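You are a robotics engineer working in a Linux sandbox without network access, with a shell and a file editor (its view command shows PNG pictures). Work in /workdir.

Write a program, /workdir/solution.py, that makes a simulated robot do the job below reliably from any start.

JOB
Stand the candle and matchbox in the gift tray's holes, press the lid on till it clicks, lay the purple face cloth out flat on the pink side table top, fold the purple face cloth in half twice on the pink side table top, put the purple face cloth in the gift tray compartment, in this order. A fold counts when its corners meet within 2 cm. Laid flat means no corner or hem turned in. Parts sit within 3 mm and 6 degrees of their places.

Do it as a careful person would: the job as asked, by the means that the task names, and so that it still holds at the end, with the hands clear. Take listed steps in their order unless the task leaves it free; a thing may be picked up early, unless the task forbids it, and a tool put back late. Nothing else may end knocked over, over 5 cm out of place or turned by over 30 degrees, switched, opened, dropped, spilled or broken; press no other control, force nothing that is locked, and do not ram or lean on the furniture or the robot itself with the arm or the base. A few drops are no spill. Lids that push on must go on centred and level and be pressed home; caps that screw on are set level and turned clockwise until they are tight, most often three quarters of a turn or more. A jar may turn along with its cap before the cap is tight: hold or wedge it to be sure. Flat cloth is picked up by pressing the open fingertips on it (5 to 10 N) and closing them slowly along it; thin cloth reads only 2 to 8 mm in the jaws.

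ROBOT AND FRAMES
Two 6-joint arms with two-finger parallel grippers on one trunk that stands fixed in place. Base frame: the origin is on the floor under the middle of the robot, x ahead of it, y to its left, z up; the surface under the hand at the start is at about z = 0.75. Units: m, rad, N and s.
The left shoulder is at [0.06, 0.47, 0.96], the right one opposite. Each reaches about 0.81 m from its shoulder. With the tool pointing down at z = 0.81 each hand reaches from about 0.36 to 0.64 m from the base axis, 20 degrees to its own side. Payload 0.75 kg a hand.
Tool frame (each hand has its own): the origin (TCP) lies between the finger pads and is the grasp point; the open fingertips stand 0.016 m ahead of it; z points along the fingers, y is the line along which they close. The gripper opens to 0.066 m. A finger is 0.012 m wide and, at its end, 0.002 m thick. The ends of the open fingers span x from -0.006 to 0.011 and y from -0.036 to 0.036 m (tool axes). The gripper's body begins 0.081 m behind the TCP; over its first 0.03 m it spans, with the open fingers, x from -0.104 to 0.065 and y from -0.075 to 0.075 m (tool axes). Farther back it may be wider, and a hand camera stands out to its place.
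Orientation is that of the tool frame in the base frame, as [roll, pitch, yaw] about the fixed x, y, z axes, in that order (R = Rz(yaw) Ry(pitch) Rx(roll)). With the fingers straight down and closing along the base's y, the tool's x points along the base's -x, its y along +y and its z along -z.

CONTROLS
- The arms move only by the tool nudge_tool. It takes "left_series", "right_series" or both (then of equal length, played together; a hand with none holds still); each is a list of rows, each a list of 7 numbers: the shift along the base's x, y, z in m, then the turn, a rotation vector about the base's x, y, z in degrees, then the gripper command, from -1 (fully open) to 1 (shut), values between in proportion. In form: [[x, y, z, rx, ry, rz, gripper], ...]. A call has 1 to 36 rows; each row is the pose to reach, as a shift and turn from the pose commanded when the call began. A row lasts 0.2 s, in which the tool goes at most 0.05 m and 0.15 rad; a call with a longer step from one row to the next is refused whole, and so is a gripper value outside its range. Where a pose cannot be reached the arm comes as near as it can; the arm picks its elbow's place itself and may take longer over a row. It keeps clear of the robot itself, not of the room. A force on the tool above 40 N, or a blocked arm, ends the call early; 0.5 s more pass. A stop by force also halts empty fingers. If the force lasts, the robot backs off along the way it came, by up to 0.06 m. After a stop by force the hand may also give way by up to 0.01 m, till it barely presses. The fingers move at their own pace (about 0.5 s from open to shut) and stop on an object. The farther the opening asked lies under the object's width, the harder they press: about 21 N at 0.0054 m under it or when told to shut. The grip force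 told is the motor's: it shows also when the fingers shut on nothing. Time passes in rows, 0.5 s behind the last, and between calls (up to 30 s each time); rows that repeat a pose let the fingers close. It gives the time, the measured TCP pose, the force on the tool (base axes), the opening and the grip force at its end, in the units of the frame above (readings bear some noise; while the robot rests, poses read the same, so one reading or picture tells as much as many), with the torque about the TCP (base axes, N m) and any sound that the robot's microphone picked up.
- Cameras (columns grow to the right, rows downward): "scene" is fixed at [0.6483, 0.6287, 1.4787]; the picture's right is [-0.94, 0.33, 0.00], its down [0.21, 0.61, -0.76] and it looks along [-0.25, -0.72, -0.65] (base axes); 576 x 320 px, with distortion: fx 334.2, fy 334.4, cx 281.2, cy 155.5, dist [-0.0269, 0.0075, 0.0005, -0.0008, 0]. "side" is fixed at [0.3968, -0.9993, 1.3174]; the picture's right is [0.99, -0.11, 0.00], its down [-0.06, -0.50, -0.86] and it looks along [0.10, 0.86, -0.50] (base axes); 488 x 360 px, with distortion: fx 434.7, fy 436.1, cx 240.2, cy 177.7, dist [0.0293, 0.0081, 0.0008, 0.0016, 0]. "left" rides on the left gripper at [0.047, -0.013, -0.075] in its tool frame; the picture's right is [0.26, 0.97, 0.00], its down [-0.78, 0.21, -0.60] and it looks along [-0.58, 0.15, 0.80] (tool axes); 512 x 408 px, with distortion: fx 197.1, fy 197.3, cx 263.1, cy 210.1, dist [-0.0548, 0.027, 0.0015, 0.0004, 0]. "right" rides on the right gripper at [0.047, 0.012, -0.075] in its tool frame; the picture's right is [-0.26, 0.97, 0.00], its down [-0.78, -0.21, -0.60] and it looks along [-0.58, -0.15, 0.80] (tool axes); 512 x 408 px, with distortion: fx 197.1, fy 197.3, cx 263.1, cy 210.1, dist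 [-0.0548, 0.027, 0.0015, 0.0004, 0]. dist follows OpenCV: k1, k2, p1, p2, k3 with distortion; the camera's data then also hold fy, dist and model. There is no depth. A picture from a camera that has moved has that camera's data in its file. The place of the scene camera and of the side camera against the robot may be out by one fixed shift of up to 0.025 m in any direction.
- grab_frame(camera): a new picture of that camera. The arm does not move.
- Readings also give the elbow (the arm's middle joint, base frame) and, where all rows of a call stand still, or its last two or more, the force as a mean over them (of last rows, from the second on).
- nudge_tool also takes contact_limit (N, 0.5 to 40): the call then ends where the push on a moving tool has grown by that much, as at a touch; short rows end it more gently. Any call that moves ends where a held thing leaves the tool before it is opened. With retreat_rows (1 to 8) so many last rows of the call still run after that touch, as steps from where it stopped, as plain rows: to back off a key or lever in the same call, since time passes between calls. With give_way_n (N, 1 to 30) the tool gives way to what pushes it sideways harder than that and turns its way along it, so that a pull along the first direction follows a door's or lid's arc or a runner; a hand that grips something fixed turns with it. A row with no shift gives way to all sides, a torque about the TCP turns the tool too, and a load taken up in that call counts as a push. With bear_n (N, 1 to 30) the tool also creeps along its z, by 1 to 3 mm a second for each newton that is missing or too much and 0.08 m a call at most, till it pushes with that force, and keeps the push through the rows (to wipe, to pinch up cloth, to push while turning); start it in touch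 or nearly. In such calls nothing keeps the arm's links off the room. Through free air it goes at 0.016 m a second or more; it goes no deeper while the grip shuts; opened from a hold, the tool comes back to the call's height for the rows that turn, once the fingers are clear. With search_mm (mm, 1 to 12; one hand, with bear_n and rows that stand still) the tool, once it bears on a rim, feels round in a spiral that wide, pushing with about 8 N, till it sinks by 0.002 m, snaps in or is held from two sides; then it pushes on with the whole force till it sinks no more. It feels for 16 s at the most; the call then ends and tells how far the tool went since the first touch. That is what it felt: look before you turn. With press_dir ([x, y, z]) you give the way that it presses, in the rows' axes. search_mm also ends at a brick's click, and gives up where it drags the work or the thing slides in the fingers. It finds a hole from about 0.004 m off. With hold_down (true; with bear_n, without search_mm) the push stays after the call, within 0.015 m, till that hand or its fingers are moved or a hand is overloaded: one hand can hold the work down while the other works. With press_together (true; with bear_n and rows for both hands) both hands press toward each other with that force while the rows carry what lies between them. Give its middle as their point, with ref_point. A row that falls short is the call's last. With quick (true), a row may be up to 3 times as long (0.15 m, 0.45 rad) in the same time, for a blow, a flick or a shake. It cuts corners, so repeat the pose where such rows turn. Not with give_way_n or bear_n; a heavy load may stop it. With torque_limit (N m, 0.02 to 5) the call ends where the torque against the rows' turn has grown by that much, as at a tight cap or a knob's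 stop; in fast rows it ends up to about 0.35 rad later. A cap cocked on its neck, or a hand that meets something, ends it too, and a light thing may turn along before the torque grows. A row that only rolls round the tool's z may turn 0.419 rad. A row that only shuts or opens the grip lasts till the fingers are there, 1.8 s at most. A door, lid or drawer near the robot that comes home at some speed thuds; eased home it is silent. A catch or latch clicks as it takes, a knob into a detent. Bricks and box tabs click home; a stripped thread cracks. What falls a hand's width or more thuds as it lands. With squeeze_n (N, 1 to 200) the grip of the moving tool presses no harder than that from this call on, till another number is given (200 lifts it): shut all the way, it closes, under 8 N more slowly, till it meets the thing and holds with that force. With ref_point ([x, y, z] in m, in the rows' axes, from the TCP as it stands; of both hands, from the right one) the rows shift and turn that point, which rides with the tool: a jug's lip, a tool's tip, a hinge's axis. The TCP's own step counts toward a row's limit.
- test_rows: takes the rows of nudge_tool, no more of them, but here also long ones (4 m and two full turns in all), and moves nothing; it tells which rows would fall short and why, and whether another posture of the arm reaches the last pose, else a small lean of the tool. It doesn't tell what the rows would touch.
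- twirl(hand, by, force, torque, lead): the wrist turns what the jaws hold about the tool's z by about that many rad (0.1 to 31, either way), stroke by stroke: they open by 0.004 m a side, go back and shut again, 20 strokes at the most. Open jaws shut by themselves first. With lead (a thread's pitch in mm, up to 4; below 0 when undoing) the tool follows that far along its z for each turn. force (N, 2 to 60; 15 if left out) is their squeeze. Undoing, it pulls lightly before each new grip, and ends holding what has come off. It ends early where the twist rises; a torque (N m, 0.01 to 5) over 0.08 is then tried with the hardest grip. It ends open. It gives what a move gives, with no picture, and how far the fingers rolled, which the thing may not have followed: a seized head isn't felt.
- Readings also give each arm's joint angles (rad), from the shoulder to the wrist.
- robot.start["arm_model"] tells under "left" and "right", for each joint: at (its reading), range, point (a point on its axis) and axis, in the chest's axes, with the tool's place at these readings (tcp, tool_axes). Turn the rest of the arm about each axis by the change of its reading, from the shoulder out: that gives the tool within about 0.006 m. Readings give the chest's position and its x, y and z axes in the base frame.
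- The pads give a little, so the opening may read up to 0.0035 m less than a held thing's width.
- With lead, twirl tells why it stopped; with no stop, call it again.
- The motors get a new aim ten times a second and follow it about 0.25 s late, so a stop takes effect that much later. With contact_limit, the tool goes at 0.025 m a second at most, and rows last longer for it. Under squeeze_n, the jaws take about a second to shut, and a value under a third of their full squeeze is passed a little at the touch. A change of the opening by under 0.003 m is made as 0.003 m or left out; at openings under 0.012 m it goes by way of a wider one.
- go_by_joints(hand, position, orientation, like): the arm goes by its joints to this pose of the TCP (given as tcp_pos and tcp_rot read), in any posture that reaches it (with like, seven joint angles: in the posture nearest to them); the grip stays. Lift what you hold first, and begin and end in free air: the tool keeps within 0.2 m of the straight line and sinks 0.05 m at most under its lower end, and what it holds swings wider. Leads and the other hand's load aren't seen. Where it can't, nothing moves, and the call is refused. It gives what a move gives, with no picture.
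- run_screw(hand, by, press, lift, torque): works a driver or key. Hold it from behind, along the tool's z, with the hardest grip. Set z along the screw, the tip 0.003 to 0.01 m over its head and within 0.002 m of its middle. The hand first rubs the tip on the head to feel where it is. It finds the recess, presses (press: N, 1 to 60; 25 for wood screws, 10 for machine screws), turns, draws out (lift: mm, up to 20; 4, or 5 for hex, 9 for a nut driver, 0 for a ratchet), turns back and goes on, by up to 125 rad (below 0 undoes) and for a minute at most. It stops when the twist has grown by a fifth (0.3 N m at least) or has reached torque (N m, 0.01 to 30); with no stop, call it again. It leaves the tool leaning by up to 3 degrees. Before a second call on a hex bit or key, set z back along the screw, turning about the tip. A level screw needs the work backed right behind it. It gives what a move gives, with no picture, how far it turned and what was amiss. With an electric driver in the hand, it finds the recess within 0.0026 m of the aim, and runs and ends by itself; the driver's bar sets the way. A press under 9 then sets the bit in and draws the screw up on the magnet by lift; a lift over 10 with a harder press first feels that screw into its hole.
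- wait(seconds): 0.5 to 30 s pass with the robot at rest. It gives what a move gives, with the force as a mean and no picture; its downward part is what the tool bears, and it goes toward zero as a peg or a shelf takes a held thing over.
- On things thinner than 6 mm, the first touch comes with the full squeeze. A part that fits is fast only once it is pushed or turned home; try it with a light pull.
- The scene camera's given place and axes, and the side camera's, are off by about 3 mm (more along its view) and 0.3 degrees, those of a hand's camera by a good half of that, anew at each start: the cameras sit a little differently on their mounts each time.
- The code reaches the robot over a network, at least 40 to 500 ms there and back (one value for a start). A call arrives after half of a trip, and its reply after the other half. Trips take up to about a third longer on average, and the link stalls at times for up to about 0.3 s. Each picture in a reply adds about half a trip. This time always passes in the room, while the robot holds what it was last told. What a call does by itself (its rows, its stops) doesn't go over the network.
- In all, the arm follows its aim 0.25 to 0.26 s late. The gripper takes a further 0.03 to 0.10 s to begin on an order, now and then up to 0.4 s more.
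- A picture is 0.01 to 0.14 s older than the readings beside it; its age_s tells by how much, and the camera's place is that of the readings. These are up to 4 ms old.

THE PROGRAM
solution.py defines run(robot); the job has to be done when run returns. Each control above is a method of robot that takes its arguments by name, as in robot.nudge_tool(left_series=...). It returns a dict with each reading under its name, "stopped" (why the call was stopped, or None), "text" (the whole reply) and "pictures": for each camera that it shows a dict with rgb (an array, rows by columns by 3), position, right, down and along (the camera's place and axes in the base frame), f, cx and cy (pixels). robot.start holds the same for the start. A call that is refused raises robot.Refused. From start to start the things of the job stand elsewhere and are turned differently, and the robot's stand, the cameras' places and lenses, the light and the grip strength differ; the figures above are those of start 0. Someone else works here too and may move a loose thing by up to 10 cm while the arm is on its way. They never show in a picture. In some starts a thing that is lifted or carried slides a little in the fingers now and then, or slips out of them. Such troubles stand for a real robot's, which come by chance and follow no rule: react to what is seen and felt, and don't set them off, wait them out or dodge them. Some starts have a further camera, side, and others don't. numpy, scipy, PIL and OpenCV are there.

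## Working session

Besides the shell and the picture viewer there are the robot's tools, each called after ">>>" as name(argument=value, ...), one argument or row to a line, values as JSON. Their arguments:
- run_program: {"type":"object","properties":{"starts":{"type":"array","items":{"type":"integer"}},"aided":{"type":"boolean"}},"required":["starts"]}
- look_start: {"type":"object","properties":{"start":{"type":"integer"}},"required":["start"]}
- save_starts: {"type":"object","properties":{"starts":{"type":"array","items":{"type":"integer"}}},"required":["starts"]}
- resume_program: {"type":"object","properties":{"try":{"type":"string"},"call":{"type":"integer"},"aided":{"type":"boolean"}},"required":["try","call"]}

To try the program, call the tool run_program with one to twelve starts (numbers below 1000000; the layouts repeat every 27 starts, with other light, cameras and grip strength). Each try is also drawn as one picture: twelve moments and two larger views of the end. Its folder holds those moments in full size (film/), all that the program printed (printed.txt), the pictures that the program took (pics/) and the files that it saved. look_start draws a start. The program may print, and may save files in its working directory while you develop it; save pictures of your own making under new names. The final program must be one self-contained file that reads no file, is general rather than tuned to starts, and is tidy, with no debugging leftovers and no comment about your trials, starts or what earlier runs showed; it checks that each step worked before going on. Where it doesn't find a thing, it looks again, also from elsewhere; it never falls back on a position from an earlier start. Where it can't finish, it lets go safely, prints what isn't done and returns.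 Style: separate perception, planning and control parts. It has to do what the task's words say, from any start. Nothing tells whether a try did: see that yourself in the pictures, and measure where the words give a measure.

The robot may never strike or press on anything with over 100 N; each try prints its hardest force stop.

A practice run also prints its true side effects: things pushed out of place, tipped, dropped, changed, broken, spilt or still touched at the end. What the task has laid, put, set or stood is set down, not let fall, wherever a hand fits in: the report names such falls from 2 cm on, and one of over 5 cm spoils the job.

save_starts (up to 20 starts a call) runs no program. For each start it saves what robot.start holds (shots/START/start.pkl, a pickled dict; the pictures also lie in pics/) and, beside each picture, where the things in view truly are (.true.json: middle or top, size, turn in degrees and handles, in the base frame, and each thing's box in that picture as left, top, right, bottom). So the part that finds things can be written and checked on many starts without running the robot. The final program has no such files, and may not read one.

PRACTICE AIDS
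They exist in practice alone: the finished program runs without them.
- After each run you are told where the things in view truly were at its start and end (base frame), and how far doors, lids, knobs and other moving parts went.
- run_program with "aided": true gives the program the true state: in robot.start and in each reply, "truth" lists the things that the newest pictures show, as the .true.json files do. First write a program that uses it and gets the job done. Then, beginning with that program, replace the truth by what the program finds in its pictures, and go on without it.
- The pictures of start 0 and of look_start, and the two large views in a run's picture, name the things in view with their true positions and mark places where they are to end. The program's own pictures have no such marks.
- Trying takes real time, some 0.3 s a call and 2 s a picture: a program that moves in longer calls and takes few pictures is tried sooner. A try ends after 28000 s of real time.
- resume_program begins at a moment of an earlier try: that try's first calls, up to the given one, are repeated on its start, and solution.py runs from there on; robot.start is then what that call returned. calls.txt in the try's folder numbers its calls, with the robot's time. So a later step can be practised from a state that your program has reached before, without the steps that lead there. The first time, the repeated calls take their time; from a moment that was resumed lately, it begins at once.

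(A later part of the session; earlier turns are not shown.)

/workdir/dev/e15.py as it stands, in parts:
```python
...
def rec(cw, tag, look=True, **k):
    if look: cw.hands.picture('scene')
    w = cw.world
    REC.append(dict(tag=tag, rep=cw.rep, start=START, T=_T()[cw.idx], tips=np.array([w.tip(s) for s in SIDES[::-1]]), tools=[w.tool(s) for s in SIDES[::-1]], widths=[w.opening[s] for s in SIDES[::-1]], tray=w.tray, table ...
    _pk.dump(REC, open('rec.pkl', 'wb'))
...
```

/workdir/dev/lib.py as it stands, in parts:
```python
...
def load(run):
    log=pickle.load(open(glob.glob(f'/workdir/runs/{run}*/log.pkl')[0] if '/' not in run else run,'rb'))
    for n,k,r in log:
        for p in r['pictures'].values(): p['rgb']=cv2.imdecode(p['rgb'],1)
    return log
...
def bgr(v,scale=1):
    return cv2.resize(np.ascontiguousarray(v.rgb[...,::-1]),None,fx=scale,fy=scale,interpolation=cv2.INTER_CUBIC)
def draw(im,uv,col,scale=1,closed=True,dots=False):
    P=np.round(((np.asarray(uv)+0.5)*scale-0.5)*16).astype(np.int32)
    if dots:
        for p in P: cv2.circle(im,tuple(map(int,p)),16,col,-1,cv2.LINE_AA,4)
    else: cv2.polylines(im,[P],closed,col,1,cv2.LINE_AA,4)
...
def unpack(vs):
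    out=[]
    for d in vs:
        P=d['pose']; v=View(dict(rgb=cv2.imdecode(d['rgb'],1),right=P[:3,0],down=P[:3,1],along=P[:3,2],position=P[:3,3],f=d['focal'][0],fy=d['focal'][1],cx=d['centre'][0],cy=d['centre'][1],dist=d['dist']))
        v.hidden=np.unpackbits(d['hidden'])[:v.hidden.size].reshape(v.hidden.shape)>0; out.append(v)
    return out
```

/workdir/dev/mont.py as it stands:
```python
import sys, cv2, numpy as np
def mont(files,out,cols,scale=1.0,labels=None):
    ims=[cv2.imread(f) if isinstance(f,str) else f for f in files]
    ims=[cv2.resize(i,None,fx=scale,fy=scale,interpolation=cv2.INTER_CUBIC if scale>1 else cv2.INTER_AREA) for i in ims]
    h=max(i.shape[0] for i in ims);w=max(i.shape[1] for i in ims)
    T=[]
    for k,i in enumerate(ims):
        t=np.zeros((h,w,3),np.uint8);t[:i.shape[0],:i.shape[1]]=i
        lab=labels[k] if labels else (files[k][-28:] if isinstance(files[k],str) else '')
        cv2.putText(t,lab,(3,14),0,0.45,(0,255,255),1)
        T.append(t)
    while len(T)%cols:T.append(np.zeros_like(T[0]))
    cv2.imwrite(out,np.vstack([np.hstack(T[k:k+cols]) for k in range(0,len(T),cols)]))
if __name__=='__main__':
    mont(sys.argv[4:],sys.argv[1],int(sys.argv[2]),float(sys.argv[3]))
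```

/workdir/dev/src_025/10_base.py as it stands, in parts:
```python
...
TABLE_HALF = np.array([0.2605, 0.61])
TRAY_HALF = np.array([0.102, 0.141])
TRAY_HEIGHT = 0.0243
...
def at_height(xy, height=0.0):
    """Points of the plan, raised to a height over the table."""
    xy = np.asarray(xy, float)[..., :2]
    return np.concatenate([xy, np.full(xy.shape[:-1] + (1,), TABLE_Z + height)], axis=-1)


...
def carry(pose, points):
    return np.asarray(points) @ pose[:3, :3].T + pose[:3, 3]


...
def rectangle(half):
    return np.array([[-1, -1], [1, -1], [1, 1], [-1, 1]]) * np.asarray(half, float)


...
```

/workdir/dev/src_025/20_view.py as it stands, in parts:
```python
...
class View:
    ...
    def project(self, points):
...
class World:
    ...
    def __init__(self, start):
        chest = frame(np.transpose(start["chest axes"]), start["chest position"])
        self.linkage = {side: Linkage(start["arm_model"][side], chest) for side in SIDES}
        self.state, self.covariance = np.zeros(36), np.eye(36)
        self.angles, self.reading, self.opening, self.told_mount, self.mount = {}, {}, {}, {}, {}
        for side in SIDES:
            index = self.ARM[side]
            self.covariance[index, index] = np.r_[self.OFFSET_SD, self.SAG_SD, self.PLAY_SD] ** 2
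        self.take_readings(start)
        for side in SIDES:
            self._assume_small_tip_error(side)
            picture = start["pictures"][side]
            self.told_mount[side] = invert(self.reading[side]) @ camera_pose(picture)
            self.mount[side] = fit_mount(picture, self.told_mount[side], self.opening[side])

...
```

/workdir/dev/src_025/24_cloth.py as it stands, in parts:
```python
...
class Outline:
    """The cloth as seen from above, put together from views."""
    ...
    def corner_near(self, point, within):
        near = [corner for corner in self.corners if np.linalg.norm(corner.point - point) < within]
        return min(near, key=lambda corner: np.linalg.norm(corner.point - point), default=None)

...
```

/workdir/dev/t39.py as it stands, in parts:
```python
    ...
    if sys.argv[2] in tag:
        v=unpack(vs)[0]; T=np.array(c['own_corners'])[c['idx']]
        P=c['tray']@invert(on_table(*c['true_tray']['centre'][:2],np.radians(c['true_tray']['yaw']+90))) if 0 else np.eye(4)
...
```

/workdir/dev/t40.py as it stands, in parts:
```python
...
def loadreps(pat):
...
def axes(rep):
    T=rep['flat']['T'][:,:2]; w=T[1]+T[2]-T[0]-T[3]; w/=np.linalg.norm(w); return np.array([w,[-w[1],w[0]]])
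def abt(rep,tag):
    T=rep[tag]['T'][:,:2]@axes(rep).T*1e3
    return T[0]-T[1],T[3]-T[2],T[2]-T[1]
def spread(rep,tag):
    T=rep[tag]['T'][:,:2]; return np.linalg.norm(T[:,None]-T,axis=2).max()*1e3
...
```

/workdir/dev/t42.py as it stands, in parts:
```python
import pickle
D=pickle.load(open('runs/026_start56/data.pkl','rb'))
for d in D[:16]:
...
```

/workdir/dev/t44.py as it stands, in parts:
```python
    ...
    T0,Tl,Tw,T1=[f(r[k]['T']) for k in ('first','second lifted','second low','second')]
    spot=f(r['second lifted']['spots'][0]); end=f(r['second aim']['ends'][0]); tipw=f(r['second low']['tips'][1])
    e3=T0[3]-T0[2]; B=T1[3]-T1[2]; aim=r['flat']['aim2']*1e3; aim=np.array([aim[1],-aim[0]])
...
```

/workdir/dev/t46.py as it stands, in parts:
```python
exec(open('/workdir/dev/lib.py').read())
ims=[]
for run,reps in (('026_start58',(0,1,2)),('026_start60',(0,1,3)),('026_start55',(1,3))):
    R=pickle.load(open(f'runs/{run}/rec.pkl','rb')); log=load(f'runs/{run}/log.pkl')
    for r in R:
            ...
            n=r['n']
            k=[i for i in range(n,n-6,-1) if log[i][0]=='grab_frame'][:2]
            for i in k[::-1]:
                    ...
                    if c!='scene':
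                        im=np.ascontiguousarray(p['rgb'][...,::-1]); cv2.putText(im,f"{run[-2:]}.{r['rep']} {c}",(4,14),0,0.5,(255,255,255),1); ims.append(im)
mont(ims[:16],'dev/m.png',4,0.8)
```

View /workdir/dev/m.png

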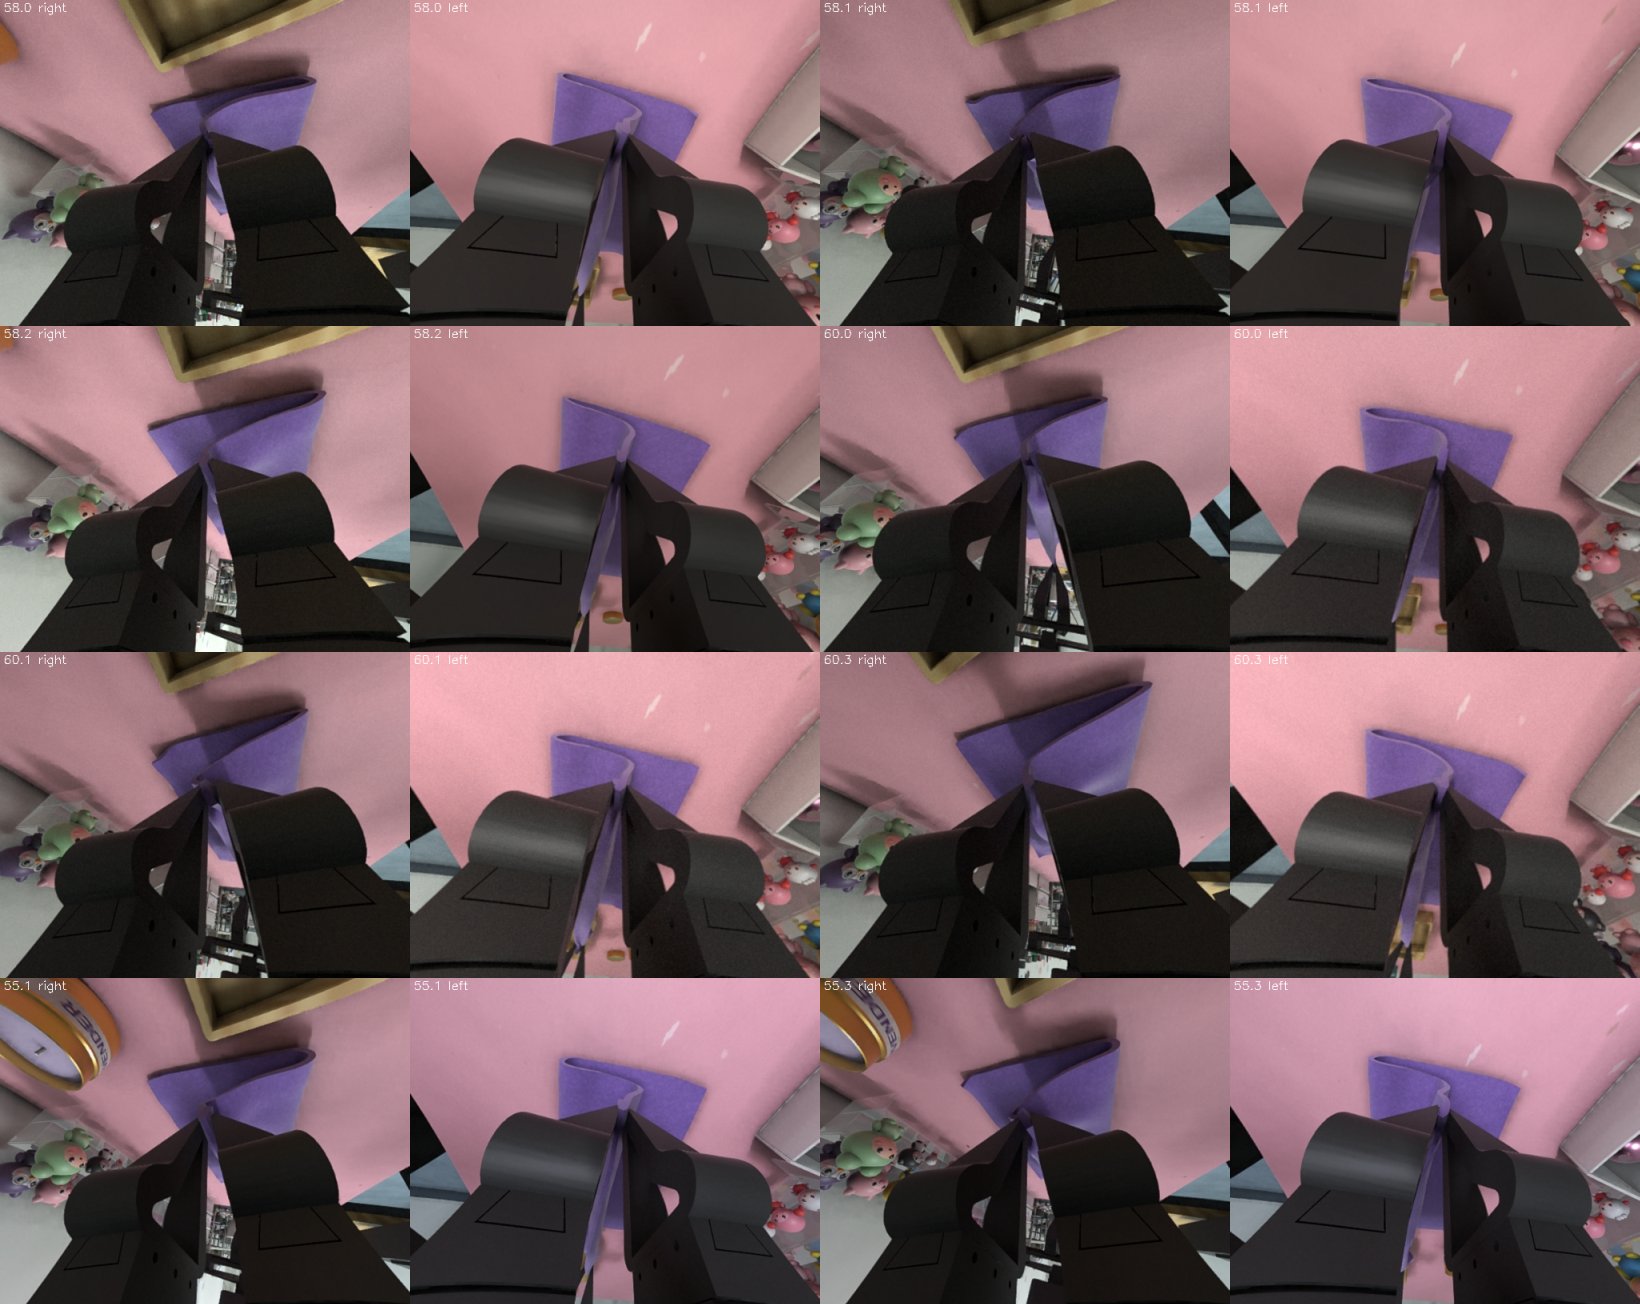

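```bash
cd /workdir; cat > dev/t47.py <<'EOF'
exec(open('dev/t40.py').read().split("if __name__")[0])
reps=[r for r in loadreps(sys.argv[1]) if 'first low' in r and 'first' in r]
rows=[]
for r in reps:
    ax=axes(r); f=lambda P: np.asarray(P)[...,:2]@ax.T*1e3
    row=[]
    for h,(n,fa) in enumerate(((0,1),(3,2))):
        T0,Tl,Ta,Tw,T1=[f(r[k]['T']) for k in ('flat','first lifted','first aim','first low','first')]
        spot=f(r['first lifted']['spots'][h]); seen=f(r['first lifted']['seen'][h]); end=f(r['first aim']['ends'][h])
        off=spot-seen; off2=off*[-1,1]+r['flat']['aim1'][h]*1e3
        farseen=end-off2; box=f(r['flat']['box'][fa])
        z=lambda k:(r[k]['T'][fa,2]-.75)*1e3
        row+=list(np.r_[box-T0[fa],np.linalg.norm(farseen-box)<.01,farseen-Ta[fa],Tl[fa]-T0[fa],Ta[fa]-Tl[fa],Tw[fa]-Ta[fa],T1[fa]-Tw[fa],z('flat'),z('first low'),z('first')])
    rows.append(row); print('%d.%d'%(r['flat']['start'],r['flat']['rep']),' '.join('%3.0f'%v+' |'*(i==15) for i,v in enumerate(row)))
rows=np.array(rows)
print('      box-T  fb  seen-T   lift   to aim  to low  release z z z')
print('mean',' '.join('%3.0f'%v for v in rows.mean(0)))
print('std ',' '.join('%3.1f'%v for v in rows.std(0)))
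EOF
python3 dev/t47.py '026*'
```

```text
54.0  -5   1   0  -3   5 -11  -1   6  -0   2   2   5   2   9   8   5 |  -4   6   0   0   3  -9   2  -2   1   0   0   4  -0  13   8   8
54.1 -10   0   0 -10  -1  -6  -2   6   0   3   1   8   4   3   3   3 |  -8   4   0  -5   2  -7   2  -1  -0  -6   2   4  -1   3   3   3
54.2  -7  -1   0 -10  -1  -8   1   8   2   1   2   5   2   3   3   3 |  -5   4   0  -8   2  -6   3  -2  -0  -0   1   5  -3   3   3   3
54.3  -8   1   0  -7  -2  -5   3   5   0   1   1   6   0   3   3   3 |  -6   3   0  -4   3  -8   3  -1  -0   0   0  11  -1  11  10  10
54.4  -3   3   0  -5   3 -13  -4   7   1   5   1 -11  -3   9  10   6 |  -6   8   0  -2   9  -6  -1   2   0   2   1  -7  -0   3   3   3
55.0  -1  -6   0   1   2  -9  -1   2   0   2   2   9   4   9   7   7 |  -2   1   1   7  -2  -9   4   0   0   1   1   8   0   8   6   5
55.1   1  -3   0   2   6  -5   0   3  -0   3   3  11   7   3   3   3 |  -5   5   0  13  -2  -8   4 -10   1   1  -1   7   6   7   6   4
55.2  -0  -2   0  -1   1  -5   0   5   2   3   3   8   2   3   3   3 |  -1   4   0  -1  -0 -10   5   1  -0   2  -2   6   5   8   8   6
55.3   0  -4   0  -3   3  -4   1  20   1   3   1  11   1  13  14  11 |  -2   4   0  12   2  -6   3  -8  -1   1  -1   3   0  11  10   5
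56.0  -6  -2   0  -3  -2 -15  -3   2   5  -0   2   5   0  10  11   8 |  -0   4   0   8   5 -10  -0   2  -1   3  -1   9   3  13  11   7
56.1  -5   0   0  -6   0 -10  -1   3   0   0   0   7   3   8   8   9 |  -4   8   0  -1   5  -9   2   0  -1  -1  -2   6   3  14  16  14
56.2  -2  -4   0   4   7  -6  -0   4   2   4   1   8   1  10   3   3 |  -3   9   0  -0   2 -10   5  -3   1   0   0   5  -1   9   9   9
56.3 -11   5   0  -6   1  -5   0   6   1   2   2   6   1   5   7   3 |  -8   5   0  -6   5 -10   6   3  -1   8  -0   6   2   4   5   3
56.4  -5   1   0  -3   2  -4   1   0   0  -4  -1   4   4   3   3   3 |  -6   5   0  -2   4  -9   3   0   0   1  -1   8   3   9   9   5
57.0  -4  -9   0  -2  -2   1  -0   5   1   2   1  11   5  12  11  10 |  -3   1   0   3  -4  -8   5   1   1   2  -2   6  -1   3   3   3
57.1  -1  -6   0   1  -5  -5   1   4   0   2   2   6   4  11  11  11 |  -4  -0   0  -3  -0 -10   4   0  -2   2   0   4   0   3   3   3
57.2  -3  -4   0  -5  -4  -2   2   7   0   1   1   7   4   9  10   9 |  -4   0   0   2  -3  -6   3  -0   1   2  -1   6   1   3   3   3
58.0  -2   3   0  -4   4  -3   2   8   2   3   1   6   5   9   8   8 |  -3  10   0  10   6  -9   3  -3  -0  -4  -0   7   1  11  11   8
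58.1  -2   4   0  -3   4  -4   1   6   2   5   4  10  -1   3   3   3 |  -6   9   0  -2   7  -8   4  -1  -0  -3   1   4   6   5   3   4
58.2  -3   2   0   0   5  -4  -1   1  -0   6   2   7   5   3   3   3 |  -6   9   0   2   7  -4   3   0   0   1  -1   7   1   9   8   7
58.3  -3   5   0   1   5 -11  -2   2   0   0   0   9   5   6   5   4 |  -7   9   0  -3   6 -10   3   0  -1   1   0   5   0   3   3   3
58.4  -1   4   0   1   4  -5   3   2   1  -1   3  11   1   7  14   8 |  -5   7   0  -2   9 -11   5   1  -1   1  -1   4   0   3   4   3
59.0  -2  -2   0  -2  -0 -10  -2   3   1  -4  -2   5   3   3   3   3 |  -3   5   0   4   2  -7   3   0   0   0  -1   7   0  11   8   6
59.1  -5  -2   0  -7   1   1   2   6  -0   0   3   5   1   3   3   3 |  -3   1   0   4   0  -7   3  -0  -2   7  -4   8  -1   5   5   5
59.2  -5   0   0   1   2 -10  -2   2  -2  -0   2   4   4  12  12  10 |  -2   4   0   6   1  -8   2   1   0   2  -1   8  -0   3   3   3
59.3  -7   2   0 -17  -1  -2  -3  18  -0   3   2   6  -0   5   5   6 |  -8   8   0   4  -1  -5   8  -6  -1   3  -1   5   1  10   8   5
60.0  -3  -5   0   2   1  -3   2   6  -1   8   3  15   5  10  10   7 |   0  -1   0   1   4  -8   2  -4  -0   1   0   9   5   7   9   5
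60.1  -0  -8   0  -0   6  -4  -1  13  -0   5   4   9   2  14   5   7 |  -1   1   0   6   0  -5   2  -3   0   1  -1   6   1   4   3   3
60.2  -2  -5   0   1   1  -4   2   6   1   3   3  16   5  12  12  10 |  -3   0   0   1  -1 -10   5   0   0   1  -1   4   2   3   4   3
60.3   0  -2   0   1  -3  -3  -0   3   0  -0   1   3   1   9   9   9 |  -0   2   0   4   0  -4   2   0   0   0  -2   7   2  13  14  10
60.4  -4  -4   0  -2  -3  -2   1   5   1  -1  -1   7   3   3   3   3 |  -1   2   0   2   2  -8   4  -1   0   1  -1   5  -1   8   8   7
62.0  -1  -6   0   8  12 -13  -6  -1  -0   2   1   5  -5  13  10   6 |  -3   4   0  -2   9   2  -3   7  -6   2  -1   8   1  10  12   7
62.1  -1  -4   0   1   7  -4  -1   5  -2   2   4  14   7  14  16  11 |  -3   6   0  -6  10  -2   2   2  -2   2  -3   5  -0   6   6   5
62.2  -4   1   0  -4   3  -9  -1   9   0   7   6  18  18   9   9   7 |   0   7   0  -2   7  -9   3  -1  -0   2  -1  15 -11   8   9   6
62.3  -3   2   0  -1   7  -4  -2   3  -1   2   1   3   5   9   7   7 |  -0  10   0   0   8  -3   1   1  -1   2  -1  14  -5  12  12   9
62.4   2   5   0   0   9  -3  -1   8   1   0   2   8   3  12  15   9 |   0   4   0  -2   6  -2   0   5  -1   2  -2  17 -21  11  11   9
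62.5   6  -2   0   8   5  -6  -2   5   0   1   2  13   3  16  15  12 |  -2  10   0  -0   6  -0   1   3  -1   2  -2   7  -6  10  12  10
65.0   1  -3   0   1   3  -8  -3  10   3   4   7  10  -2  12  13   9 |   8   5   0   9   1  -5   1  -4  -0   1  -1   5   2  13  14  11
65.1   4  -0   0  -7  -0  -2   3  16   3   3   3   8  10   3   4   3 |   4   8   0   7   5 -12   6  -2  -0   2  -2  10  -8  11  11  11
65.2   7   1   0   2  -1  -7   3   5   2   9   5   2  -3   7   8   6 |   6   8   0   7   3 -12   4   1   0   1  -1   9   1  13  16  12
65.3  -0  -2   0  10   6 -10  -5   2  -1   4   3   5   3   7   7   3 |   3   1   0   2   4  -0  -1   4  -2   2  -1  12 -16   9  10   8
65.4   5  -4   0   5   0  -8  -0   1   1   6   5   7   1   8   8   8 |   5   2   0   4   2  -7   1   4  -1   1   0  15 -17   7   8   7
66.0  -2   2   0   3   2  -2  -3   2   0   2   2  10   2   9  10   6 |  -5   7   0  10   4  -1  -1  -4  -0   2   0   5   0   3   3   3
66.1   1   4   0  -1   2  -4   1   4   0   4   3   9  -1   6   6   5 |  -0  11   0   1   3  -7   2   4   1   3  -1  14   3  14  15   9
66.2   5  -2   0   2   4  -6   1  19   2   4   3   7   3  16  17  13 |  -2   6   0   3   5  -9   3  -6  -1   2   0   4   0   6   6   6
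66.3  -4   7   0   8  10 -12  -3   0   0   0  -1  -0   1   5   6   5 |  -7  11   0  -3   4  -5  -1   1   0   6   1  -9   2   3   3   3
      box-T  fb  seen-T   lift   to aim  to low  release z z z
mean  -2  -1   0  -1   2  -6  -1   6   1   2   2   7   3   8   8   6  -3   5   0   2   3  -7   3  -0  -0   1  -1   7  -1   8   8   6
std  3.8 3.7 0.0 5.1 3.7 3.6 2.1 4.7 1.3 2.6 1.8 4.5 3.6 3.9 4.1 3.0 3.6 3.2 0.1 4.8 3.3 3.3 2.1 3.2 1.2 2.2 1.1 4.6 5.6 3.7 3.9 2.9
```

```bash
cd /workdir; cat > dev/t48.py <<'EOF'
exec(open('dev/t40.py').read().split("if __name__")[0])
R=loadreps('026*'); ok=lambda r:r['flat']['start'] not in (62,65) and (r['flat']['start'],r['flat']['rep']) not in ((54,4),(66,3))
E=np.array([np.r_[abt(r,'first')[:2]]-r['flat']['aim1'].ravel()*1e3 for r in R if ok(r) and 'first' in r])
F=[]
for r in R:
    if ok(r) and 'second' in r and r['flat']['share2']==0.5:
        e0,e3,_=abt(r,'first'); A,B,T=abt(r,'second'); a=r['flat']['aim2']*1e3
        F.append(np.r_[A-e0,B-e3*[1,-1],T-[a[1],-a[0]]])
F=np.array(F)
P=np.array([np.r_[abt(r,'pack')]-np.r_[abt(r,'second')] for r in R if 'pack' in r and spread(r,'pack')<50])
for n,X in (('E',E),('F',F),('P',P)): print(n,len(X),X.mean(0),X.std(0))
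print(np.round(np.corrcoef(P.T)*10)); print(np.round(np.corrcoef(E.T)*10)); print(np.round(np.corrcoef(F.T)*10))
rng=np.random.default_rng(0); N=20000
def sim(ke,kf,kt,kp,off=-7):
    d=lambda X:(X-X.mean(0))[rng.integers(len(X),size=N)]
    e,f,p=d(E)*ke,d(F)*np.r_[[kf]*4,kt,kt],d(P)*kp
    A=e[:,:2]+f[:,:2]+p[:,:2]+[0,off]; B=e[:,2:]*[1,-1]+f[:,2:4]+p[:,2:4]+[0,off]; T=f[:,4:]+p[:,4:]
    n=lambda v:np.linalg.norm(v,axis=1)
    four=np.max([n(A),n(B),n(T),n(A-T-B)],0); six=np.max([four,n(A-T),n(T+B)],0)
    return '%.2f %.2f'%((six<=20).mean(),(four<=20).mean())
for k in ((1,1,1,1),(.5,1,1,1),(.5,1,.6,1),(.5,1,.6,.5),(.5,1,.6,0),(1,1,1,0),(.5,.5,.5,.5),(0,1,1,1),(0,0,0,1)): print(k,'off-11',sim(*k,-11),'off-7',sim(*k),'off-3',sim(*k,-3))
# slack controllability
X=np.array([[r['flat']['aim1'][0,1]*1e3,r['flat']['aim1'][1,1]*1e3,r['flat']['aim1'][0,0]*1e3,r['flat']['aim1'][1,0]*1e3,1] for r in R if ok(r) and 'first' in r]); Y=np.array([np.r_[abt(r,'first')[:2]] for r in R if ok(r) and 'first' in r])
c=np.linalg.lstsq(X,Y,rcond=None)[0]; print('cols e0d e0a e3d e3a; rows a0a a3a a0d a3d 1'); print(np.round(c,2).astype(str)); print((Y-X@c).std(0))
EOF
python3 dev/t48.py
```

```text
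E 33 [-10.4   3.8  -5.3  -3.1] [6.6 4.  5.6 3.3]
F 21 [  2.9  -0.2   3.9 -20.1  -2.7  11.5] [2.8 1.7 3.7 4.  4.9 5.7]
P 37 [-0.1 -5.  -4.1 -1.3  3.4 -2.7] [3.3 3.8 2.4 4.4 4.9 6.2]
[[10.  1. -2.  1.  7.  1.]
 [ 1. 10.  1.  2. -0.  5.]
 [-2.  1. 10.  4. -6. -2.]
 [ 1.  2.  4. 10. -1. -6.]
 [ 7. -0. -6. -1. 10.  2.]
 [ 1.  5. -2. -6.  2. 10.]]
[[10.  3.  3.  1.]
 [ 3. 10.  1.  1.]
 [ 3.  1. 10.  1.]
 [ 1.  1.  1. 10.]]
[[10. -1.  0.  2.  1. -1.]
 [-1. 10. -4. -0.  1. -2.]
 [ 0. -4. 10.  0. -3.  1.]
 [ 2. -0.  0. 10. -5. -3.]
 [ 1.  1. -3. -5. 10.  3.]
 [-1. -2.  1. -3.  3. 10.]]
(1, 1, 1, 1) off-11 0.45 0.69 off-7 0.64 0.80 off-3 0.75 0.84
(0.5, 1, 1, 1) off-11 0.58 0.85 off-7 0.77 0.92 off-3 0.87 0.94
(0.5, 1, 0.6, 1) off-11 0.68 0.87 off-7 0.85 0.95 off-3 0.93 0.97
(0.5, 1, 0.6, 0.5) off-11 0.85 0.95 off-7 0.96 0.99 off-3 0.99 1.00
(0.5, 1, 0.6, 0) off-11 0.91 0.96 off-7 0.99 1.00 off-3 1.00 1.00
(1, 1, 1, 0) off-11 0.59 0.84 off-7 0.79 0.90 off-3 0.87 0.91
(0.5, 0.5, 0.5, 0.5) off-11 0.94 1.00 off-7 1.00 1.00 off-3 1.00 1.00
(0, 1, 1, 1) off-11 0.62 0.88 off-7 0.80 0.95 off-3 0.91 0.96
(0, 0, 0, 1) off-11 0.80 0.92 off-7 0.97 0.97 off-3 0.97 0.97
cols e0d e0a e3d e3a; rows a0a a3a a0d a3d 1
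[['-0.2' '0.67' '-0.35' '-0.05']
 ['0.16' '-0.1' '0.41' '0.69']
 ['0.59' '0.09' '0.16' '-0.06']
 ['0.48' '0.03' '0.72' '-0.02']
 ['-11.53' '-0.47' '-4.18' '-5.66']]
[5.8 3.7 5.2 3. ]
```

```bash
cd /workdir; cat > dev/t49.py <<'EOF'
exec(open('/workdir/dev/lib.py').read())
ims=[]
for run,reps in (('026_start58',(0,2,3)),('026_start56',(0,1,3)),('026_start59',(1,2))):
    R=pickle.load(open(f'runs/{run}/rec.pkl','rb')); log=load(f'runs/{run}/log.pkl')
    for r in R:
        if r['tag']=='second aim' and r['rep'] in reps:
            n=r['n']
            k=[i for i in range(n,n-30,-1) if log[i][0]=='grab_frame' and 'left' in log[i][2]['pictures']][:2]
            for i in k[::-1]:
                for c,p in log[i][2]['pictures'].items():
                        im=np.ascontiguousarray(p['rgb'][...,::-1]); cv2.putText(im,f"{run[-2:]}.{r['rep']} {c}",(4,14),0,0.5,(255,255,255),1); ims.append(im)
mont(ims[:12],'dev/m.png',4,0.8)
EOF
python3 dev/t49.py; sed -n 1,260p dev/src/20_view.py
```

```text
# ======================================================================================
# Perception
# ======================================================================================

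# Colours are held as log(red / green), log(blue / green), log(brightness) and the amount of yellow.
# An edge is known by the way in which these change outwards.
PINK = np.array([0.30, 0.05])
RIM_EDGE = np.array([0.0, 0.0, 0.0, -1.0])
FOOT_EDGE = np.array([0.0, 1.0, 0.0, 0.0])
TABLE_EDGE = np.array([-1.0, 0.0, 0.0, 0.0])
FINGER_EDGE = np.array([0.0, 0.0, 0.5, 0.0])


def camera_pose(picture):
    axes = np.transpose([picture["right"], picture["down"], picture["along"]])
    return frame(Rotation.from_matrix(axes).as_matrix(), picture["position"])


def grown(mask, radius):
    disc = cv2.getStructuringElement(cv2.MORPH_ELLIPSE, (2 * radius + 1,) * 2)
    return cv2.dilate(mask.astype(np.uint8), disc) > 0


def shrunk(mask, radius):
    return ~grown(~mask, radius)


def blobs(mask, least):
    """Connected regions of at least that many pixels, the largest first."""
    count, labels, stats, _ = cv2.connectedComponentsWithStats(mask.astype(np.uint8))
    areas = stats[:, cv2.CC_STAT_AREA]
    return [labels == k for k in sorted(range(1, count), key=lambda k: -areas[k]) if areas[k] >= least]


def sample(image, uv, outside=None):
    mode = dict(mode="nearest") if outside is None else dict(mode="constant", cval=outside)
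    return map_coordinates(image, [uv[..., 1], uv[..., 0]], order=1, output=np.float32, **mode)


class View:
    """A picture with its camera: projection, colour classes and edge search."""

    def __init__(self, picture):
        self.rgb = np.asarray(picture["rgb"])
        self.pose = camera_pose(picture)
        self.focal = np.array([picture["f"], picture.get("fy", picture["f"])])
        self.centre = np.array([picture["cx"], picture["cy"]])
        self.distortion = np.array(picture.get("dist", np.zeros(5)), float)
        self.hidden = self.covered = self.table = np.zeros(self.rgb.shape[:2], bool)
        red, green, blue = cv2.split(cv2.GaussianBlur(self.rgb.astype(np.float32), (0, 0), 0.7) + 6)
        self.colour = np.array([np.log(red / green), np.log(blue / green), np.log((red + green + blue) / 3)])
        tint, warmth = np.tensordot([[1, 1.3], [1, -1]], self.colour[:2] - PINK[:, None, None], 1)
        table = (np.abs(tint) < 0.15) & (np.abs(warmth) < 0.38) & (red > 90)
        if table.mean() > 0.03:
            self.colour[:2] += (PINK - np.median(self.colour[:2, table], axis=1))[:, None, None]
            self.colour[2] -= np.median(self.colour[2, table])
        else:
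            self.colour[2] -= np.log(160)
        redness, blueness, light = self.colour
        self.colour = np.array([redness, blueness, light, (PINK[1] - blueness) * np.exp(light)], np.float32)
        self.dark = light < -1.2
        self.pink = (np.hypot(redness - PINK[0], blueness - PINK[1]) < 0.115) & (light > -0.95)
        self.yellow = (blueness < -0.2) & (redness > 0) & (light > -1.5)
        self.gold = (blueness < -0.5) & (redness > 0)
        self.wax = (np.hypot(redness - 0.07, blueness - 0.13) < 0.085) & ~self.dark
        brown = (redness > 0.17) & (np.abs(blueness + 0.1) < 0.12) & (light < -0.6) & ~self.pink
        self.card = brown | (redness < -0.1)
        self.purple = (blueness - redness > 0.0) & (blueness > 0.2) & (redness > 0.04)

    def project(self, points):
        local = carry(invert(self.pose), points)
        x, y = np.moveaxis(local[..., :2] / np.maximum(local[..., 2:], 1e-3), -1, 0)
        k1, k2, p1, p2, k3 = self.distortion
        r2 = np.minimum(x * x + y * y, 3.5)
        radial = 1 + r2 * (k1 + r2 * (k2 + r2 * k3))
        bent = np.stack([x * radial + 2 * p1 * x * y + p2 * (r2 + 2 * x * x),
                         y * radial + 2 * p2 * x * y + p1 * (r2 + 2 * y * y)], axis=-1)
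        return np.clip(bent * self.focal + self.centre, -5000, 5000)

    def ground(self, uv, height=0.0):
        """Where the rays through these pixels meet a level plane over the table."""
        matrix = np.array([[self.focal[0], 0, self.centre[0]], [0, self.focal[1], self.centre[1]], [0, 0, 1]])
        flat = cv2.undistortPointsIter(np.asarray(uv, float).reshape(-1, 1, 2), matrix, self.distortion,
                                       None, None, (cv2.TERM_CRITERIA_COUNT, 20, 0))[:, 0]
        rays = np.c_[flat, np.ones(len(flat))] @ self.pose[:3, :3].T
        return self.pose[:3, 3] + rays * (TABLE_Z + height - self.pose[2, 3]) / np.minimum(rays[:, 2:], -1e-3)

    def sees(self, points):
        return sample(self.hidden, self.project(points), outside=1) < 0.5

    def region(self, outline):
        """Mask of the pixels inside a closed outline in space."""
        ends = np.roll(outline, -1, axis=0)
        dense = np.concatenate([np.linspace(a, b, 24, endpoint=False) for a, b in zip(outline, ends)])
        mask = np.zeros(self.hidden.shape, np.uint8)
        return cv2.fillPoly(mask, [np.round(self.project(dense)).astype(np.int32)], 1) > 0

    def slopes(self, points, normals):
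        """How far each point's image moves along its normal, per metre along x, y and z."""
        moved = self.project(points[:, None] + 1e-5 * np.eye(3)) - self.project(points)[:, None]
        return np.einsum("nkj,nj->nk", moved, normals) / 1e-5

    def normals(self, points, tangents, outwards):
        """Image normals of edges, pointing to the given side."""
        uv = self.project(points)
        along = unit(self.project(points + 1e-4 * tangents) - uv)
        normals = np.c_[along[:, 1], -along[:, 0]]
        return normals * np.sign(np.sum((self.project(points + 1e-4 * outwards) - uv) * normals, axis=1))[:, None]

    def find_edges(self, points, normals, radius, contrast):
        """The strongest colour step near each point, along its normal, and whether there is one.

        Only steps of the given contrast count, or with None any.
        """
        steps = np.arange(-radius - 2.5, radius + 2.6, 0.5)
        uv = self.project(points)
        lines = uv[:, None] + steps[None, :, None] * normals[:, None]
        across = np.c_[normals[:, 1], -normals[:, 0]][:, None]
        profiles = np.array([sum(sample(channel, lines + k * across) for k in (-1.2, 0, 1.2)) / 3
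                             for channel in self.colour])
        change = 2 * gaussian_filter1d(profiles, 1.6, axis=2, order=1, mode="nearest")
        if contrast is None:
            strength = np.linalg.norm(change[:3] * [[[1]], [[1]], [[0.4]]], axis=0)
        else:
            strength = np.einsum("knm,nk->nm", change, np.broadcast_to(contrast, (len(points), 4)))
        strength[sample(self.hidden, lines, outside=1) > 0] = 0
        rank = strength * np.exp(-0.5 * (steps / (1.5 * radius)) ** 2)
        best = 4 + np.argmax(rank[:, 4:-4], axis=1)
        before, peak, after = (strength[np.arange(len(best)), best + k] for k in (-1, 0, 1))
        found = (peak > 0.03) & (np.minimum(before, after) > 0) & (peak > 0.97 * np.maximum(before, after))
        offset = steps[best] + 0.5 * np.clip(0.5 * (before - after) / (before - 2 * peak + after - 1e-9), -1, 1)
        return uv + offset[:, None] * normals, found


def robust_weights(errors, scale):
    return 1 / (1 + (errors / scale) ** 2) ** 2


def finger_outlines(opening):
    return [FINGER_OUTLINE * [1, sign, 1] + [0, sign * opening / 2, 0] for sign in (1, -1)]


def finger_mask(view, mount, opening):
    """Pixels that the hand's own fingers may cover."""
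    pose, view.pose = view.pose, mount
    mask = np.zeros(view.hidden.shape, np.uint8)
    for outline in finger_outlines(opening):
        outer, inner, outer_back, inner_back = view.project(outline)
        far = [outer + 900 * unit(outer_back - outer), inner + 900 * unit(inner_back - inner)]
        cv2.fillPoly(mask, [np.round([inner, outer] + far).astype(np.int32)], 1)
    view.pose = pose
    below = np.arange(len(mask))[:, None] > outer[1] - 12
    return grown((mask > 0) | (view.dark & below & grown(mask, 40)), 3)


def fit_mount(picture, mount, opening):
    """The camera's pose in the tool frame, corrected by where it sees the fingers."""
    view = View(picture)
    points, tangents, outwards = [], [], []
    for outline in finger_outlines(opening):
        for a, b, count in ((0, 2, 12), (0, 1, 4), (1, 3, 12)):
            points += list(outline[a] + np.linspace(0.2, 0.75, count)[:, None] * (outline[b] - outline[a]))
            tangents += [outline[b] - outline[a]] * count
        outwards += list(points[len(outwards):] - outline.mean(axis=0))
    points, tangents, outwards = np.array(points), np.array(tangents), np.array(outwards)
    view.colour[2] = 2 * np.exp(view.colour[2])
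    shift = np.zeros(3)
    for radius in (14, 14, 7, 3, 2):
        view.pose = shifted(mount, shift)
        normals = view.normals(points, tangents, outwards)
        edges, found = view.find_edges(points, normals, radius, FINGER_EDGE)
        for _ in range(3):
            view.pose = shifted(mount, shift)
            errors = np.sum((view.project(points) - edges) * normals, axis=1)
            slopes = -view.slopes(points, normals)
            weighted = slopes.T * found * robust_weights(errors, radius / 1.5)
            prior = np.eye(3) / 0.002 ** 2
            shift = shift - np.linalg.solve(weighted @ slopes + prior, weighted @ errors + prior @ shift)
    return shifted(mount, shift)


def find_rectangle(views, inside, half, height, yaws):
    """Rough x, y and yaw of a rectangle from masks of its colour in several views."""
    cell = 0.008
    xs, ys = np.arange(-0.1, 1.3, cell), np.arange(-1.1, 1.1, cell)
    grid = at_height(np.stack(np.meshgrid(xs, ys, indexing="ij"), axis=-1), height)
    votes = np.zeros(grid.shape[:2], np.float32)
    for view, mask in zip(views, inside):
        known = ~view.hidden & ~view.dark
        votes += sample(np.where(mask, 1.0, -1.0) * known, view.project(grid), outside=0)
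    votes = np.clip(votes, -1, 1)
    reach = np.arange(-np.ceil(np.hypot(*half) / cell) - 4, np.ceil(np.hypot(*half) / cell) + 5) * cell
    offsets = np.stack(np.meshgrid(reach, reach, indexing="ij"), axis=-1)
    best = (-np.inf, None)
    for yaw in yaws:
        beyond = np.max(np.abs(offsets @ turn(UP * yaw)[:2, :2]) - half, axis=-1)
        kernel = np.where(beyond < 0, 1.0, np.where(beyond < 0.03, -1.0, 0.0)) * (beyond > -0.06)
        score = cv2.filter2D(votes, -1, kernel.astype(np.float32), borderType=cv2.BORDER_CONSTANT)
        i, j = np.unravel_index(np.argmax(score), score.shape)
        best = max(best, (score[i, j] / np.abs(kernel).sum(), (xs[i], ys[j], yaw)), key=lambda b: b[0])
    return np.array(best[1]) if best[0] > 0.25 else None


class World:
    """Kalman filter over both arms' joint errors and the places of the table and the tray.

    An arm's error is a fixed offset per joint, a sag that grows with each joint's load, and
    some play that is forgotten as the joints move.
    """

    ARM = {"left": np.arange(0, 15), "right": np.arange(15, 30)}
    TABLE, TRAY = np.arange(30, 33), np.arange(33, 36)
    OFFSET_SD = np.array([0.015, 0.015, 0.015, 0.05, 0.04, 0.06])
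    SAG_SD = np.array([0.008, 0.008, 0.006])
    PLAY_SD = np.array([0.0022, 0.0025, 0.003, 0.004, 0.004, 0.004])

    def __init__(self, start):
        chest = frame(np.transpose(start["chest axes"]), start["chest position"])
        self.linkage = {side: Linkage(start["arm_model"][side], chest) for side in SIDES}
        self.state, self.covariance = np.zeros(36), np.eye(36)
        self.angles, self.reading, self.opening, self.told_mount, self.mount = {}, {}, {}, {}, {}
        for side in SIDES:
            index = self.ARM[side]
            self.covariance[index, index] = np.r_[self.OFFSET_SD, self.SAG_SD, self.PLAY_SD] ** 2
        self.take_readings(start)
        for side in SIDES:
            self._assume_small_tip_error(side)
            picture = start["pictures"][side]
            self.told_mount[side] = invert(self.reading[side]) @ camera_pose(picture)
            self.mount[side] = fit_mount(picture, self.told_mount[side], self.opening[side])

    def _assume_small_tip_error(self, side):
        effect = np.zeros((3, 36))
        effect[:, self.ARM[side]] = self._corrected(side, self.angles[side], self.reading[side])[1][:3]
        spread = effect @ self.covariance @ effect.T + 0.006 ** 2 * np.eye(3)
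        self.covariance -= self.covariance @ effect.T @ np.linalg.solve(spread, effect @ self.covariance)

    def _corrected(self, side, angles, reading):
        """True tool pose for a reading, and how it depends on the arm's part of the state."""
        linkage = self.linkage[side]
        told, jacobian, joints = linkage.forward(angles)
        wrist_load = np.clip(jacobian[2, 4] / 0.03, -1, 1)
        sag = np.zeros((6, 3))
        sag[[1, 2, 4], [0, 1, 2]] = jacobian[2, 1] / 0.4, jacobian[2, 2] / 0.3, wrist_load
        basis = np.c_[np.eye(6), sag, np.eye(6)]
        true = linkage.forward(angles + basis @ self.state[self.ARM[side]])[0]
        return true @ invert(told) @ reading, jacobian @ basis

    def take_readings(self, reply):
        for side in SIDES:
            angles = np.array(reply[side + "_joint angles"])[self.linkage[side].real]
            moved = np.abs(angles - self.angles.get(side, angles))
            kept = np.exp(-moved / 0.25) * np.where(moved > 0.0015, 0.85, 0.99)
            play = self.ARM[side][9:]
            self.state[play] *= kept
            self.covariance[play] *= kept[:, None]
            self.covariance[:, play] *= kept
            self.covariance[play, play] += (1 - kept ** 2) * self.PLAY_SD ** 2
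            self.angles[side] = angles
            rotation = Rotation.from_euler("xyz", reply[side + "_tcp_rot"]).as_matrix()
```

View /workdir/dev/m.png

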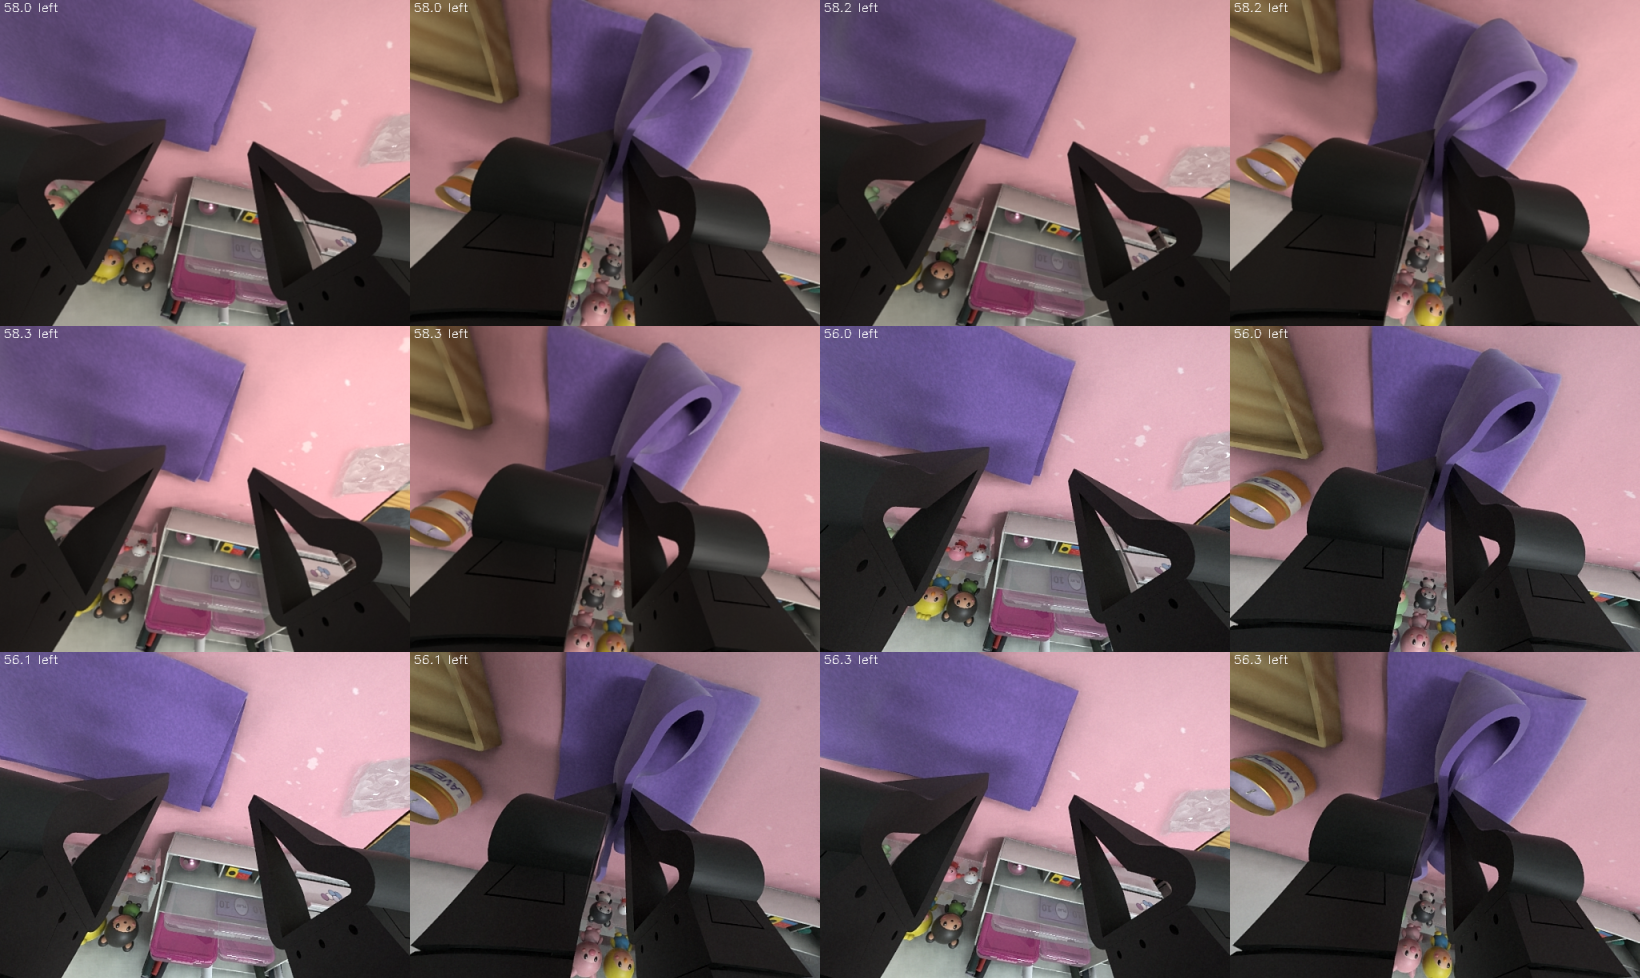

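```bash
cd /workdir; cat > dev/t50.py <<'EOF'
exec(open('dev/t40.py').read().split("if __name__")[0])
R=loadreps('026*')
for tag in ('first','second','slide','pack'):
    rows=[]
    for r in R:
        if tag in r and r[tag]['box'] is not None:
            b=r[tag]['box']; s=np.linalg.norm(b-np.roll(b,-1,0),axis=1)*1e3
            T=r[tag]['T'][:,:2]@axes(r).T*1e3
            if tag=='first': rows.append(np.r_[s,np.abs(T[0]-T[1]),np.abs(T[3]-T[2])])
            else: rows.append(np.r_[s,np.ptp(T,axis=0),T.max(0)[0]-T.mean(0)[0],T.mean(0)[1]-T.min(0)[1],spread(r,tag)])
    rows=np.array(rows); print(tag,len(rows),rows.mean(0),rows.std(0)); print(np.round(np.corrcoef(rows.T)[:4,4:]*100))
EOF
python3 dev/t50.py
```

```text
first 41 [135.3 270.4 137.3 280.4   8.1   5.6   6.   12.2] [2.2 7.1 2.2 2.4 4.8 3.8 5.1 4.6]
[[ 35.   2.  12.  19.]
 [-17.  29.  -4. -23.]
 [ -3.   6.  27.  23.]
 [ 14.   2.  38.  33.]]
second 41 [133.4 142.1 141.3 137.8  11.9  13.6   5.6   6.9  17.1] [4.1 4.7 3.3 3.6 5.  6.1 2.4 3.5 6. ]
[[ 28.  -1.  28.  -4.   9.]
 [ -5.  43.   5.  53.  25.]
 [-24.  -2.  -9. -13. -14.]
 [  2.  28.  -1.  34.  38.]]
slide 41 [134.8 143.  139.5 136.5  11.8  13.7   5.5   7.1  17. ] [4.2 4.5 3.2 3.1 4.7 5.8 2.2 3.5 5.8]
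[[ 43.   8.  39.   7.  21.]
 [ -8.  49.  -0.  56.  26.]
 [-26.  -6. -16. -20. -16.]
 [ 15.  24.  14.  32.  37.]]
pack 39 [132.3 147.3 137.4 137.9  13.1  19.3   5.7   9.   22.3] [ 3.7  5.1  3.4  3.9  8.   8.3  3.   3.6 10.8]
[[12.  3. 21. 29.  7.]
 [ 0. 38. -1. 43. 25.]
 [18. -1. 14. -3.  6.]
 [25. 29. 28. 29. 26.]]
```

```bash
cd /workdir; nproc; cat > dev/t51.py <<'EOF'
"""replay a run with its own solution; keep the hand views of the folds"""
import sys,os,pickle,cv2,numpy as np
run=sys.argv[1]; d='/tmp/rp/'+run; os.makedirs(d,exist_ok=True); os.chdir(d)
src=open(f'/workdir/runs/{run}/solution.py').read(); G={'__name__':'sol'}
import types; m=types.ModuleType('sol'); sys.modules['sol']=m; exec(compile(src,'sol','exec'),m.__dict__); G=m.__dict__
log=pickle.load(open(f'/workdir/runs/{run}/log.pkl','rb'))
for n,k,r in log:
    for p in r['pictures'].values(): p['rgb']=cv2.imdecode(p['rgb'],1)
class Rp:
    class Refused(Exception): pass
    def __init__(s): s.n=0; s.start=log[0][2]
    def __getattr__(s,name):
        def call(**kw):
            s.n+=1
            assert log[s.n][0]==name and s.n<int(sys.argv[2]),(s.n,name)
            return log[s.n][2]
        return call
G['keep0']=G['keep']; G['keep']=lambda *a:None
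def lk(s,v,side,*a):
    CW=G['CW']
    if CW and getattr(CW[0],'stage','') in('first','second') and s.gap[side]==0: G['keep0']('%d aim %s %s'%(CW[0].rep,CW[0].stage,side),[v],CW[0])
G['spy'](G['Hands'],'look',lk)
G['run'](Rp())
EOF
for s in 55 58 59 60; do (OMP_NUM_THREADS=1 python3 dev/t51.py 026_start$s 800 | tail -2) & done; wait
```

```text
2
calls 779 real 80
calls 738 real 81
AssertionError: (800, 'nudge_tool')
calls 799 real 81
AssertionError: (800, 'nudge_tool')
calls 799 real 85
```

```bash
cd /workdir; cat > dev/t52.py <<'EOF'
exec(open('/workdir/dev/lib.py').read())
ims=[]
for s in (55,58,59,60):
    for tag,vs,near,c in pickle.load(open(f'/tmp/rp/026_start{s}/data.pkl','rb')):
        if 'first' not in tag: continue
        v=unpack(vs)[0]; T=np.array(c['own_corners'])[c['idx']]; k=1 if 'right' in tag else 2
        o=Outline([v],T[k]); cn=o.corner_near(T[k,:2],0.03)
        e=(cn.point-T[k,:2])*1e3 if cn else np.zeros(2)
        print(s,tag,np.round(e),round((T[k,2]-.75)*1e3),cn and round(cn.doubt,1))
        if abs(e[0])>5 or len(ims)<2:
            im=bgr(v,1.5); im=np.uint8(np.clip(im*1.3,0,255)); 
            draw(im,v.project(T),(0,255,255),1.5,dots=True); draw(im,v.project(at_height([cn.point],0.004)),(0,255,0),1.5,dots=True)
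            draw(im,v.project(carry(c['table'],np.c_[rectangle(TABLE_HALF),np.zeros(4)])),(0,0,255),1.5,dots=True)
            draw(im,v.project(carry(c['tray'],np.c_[rectangle(TRAY_HALF),np.full(4,TRAY_HEIGHT)])),(0,0,255),1.5)
            cv2.putText(im,f'{s} {tag} {np.round(e)}',(4,14),0,0.5,(255,255,255),1); ims.append(im[:330])
mont(ims[:10],'dev/m.png',2,1)
EOF
python3 dev/t52.py
```

```text
55 0 aim first right [3. 2.] 9 2.7
55 0 aim first left [0. 0.] 7 NoneTraceback (most recent call last):
  File "/workdir/dev/t52.py", line 12, in <module>
    draw(im,v.project(T),(0,255,255),1.5,dots=True); draw(im,v.project(at_height([cn.point],0.004)),(0,255,0),1.5,dots=True)
                                                                                  ^^^^^^^^
AttributeError: 'NoneType' object has no attribute 'point'
```

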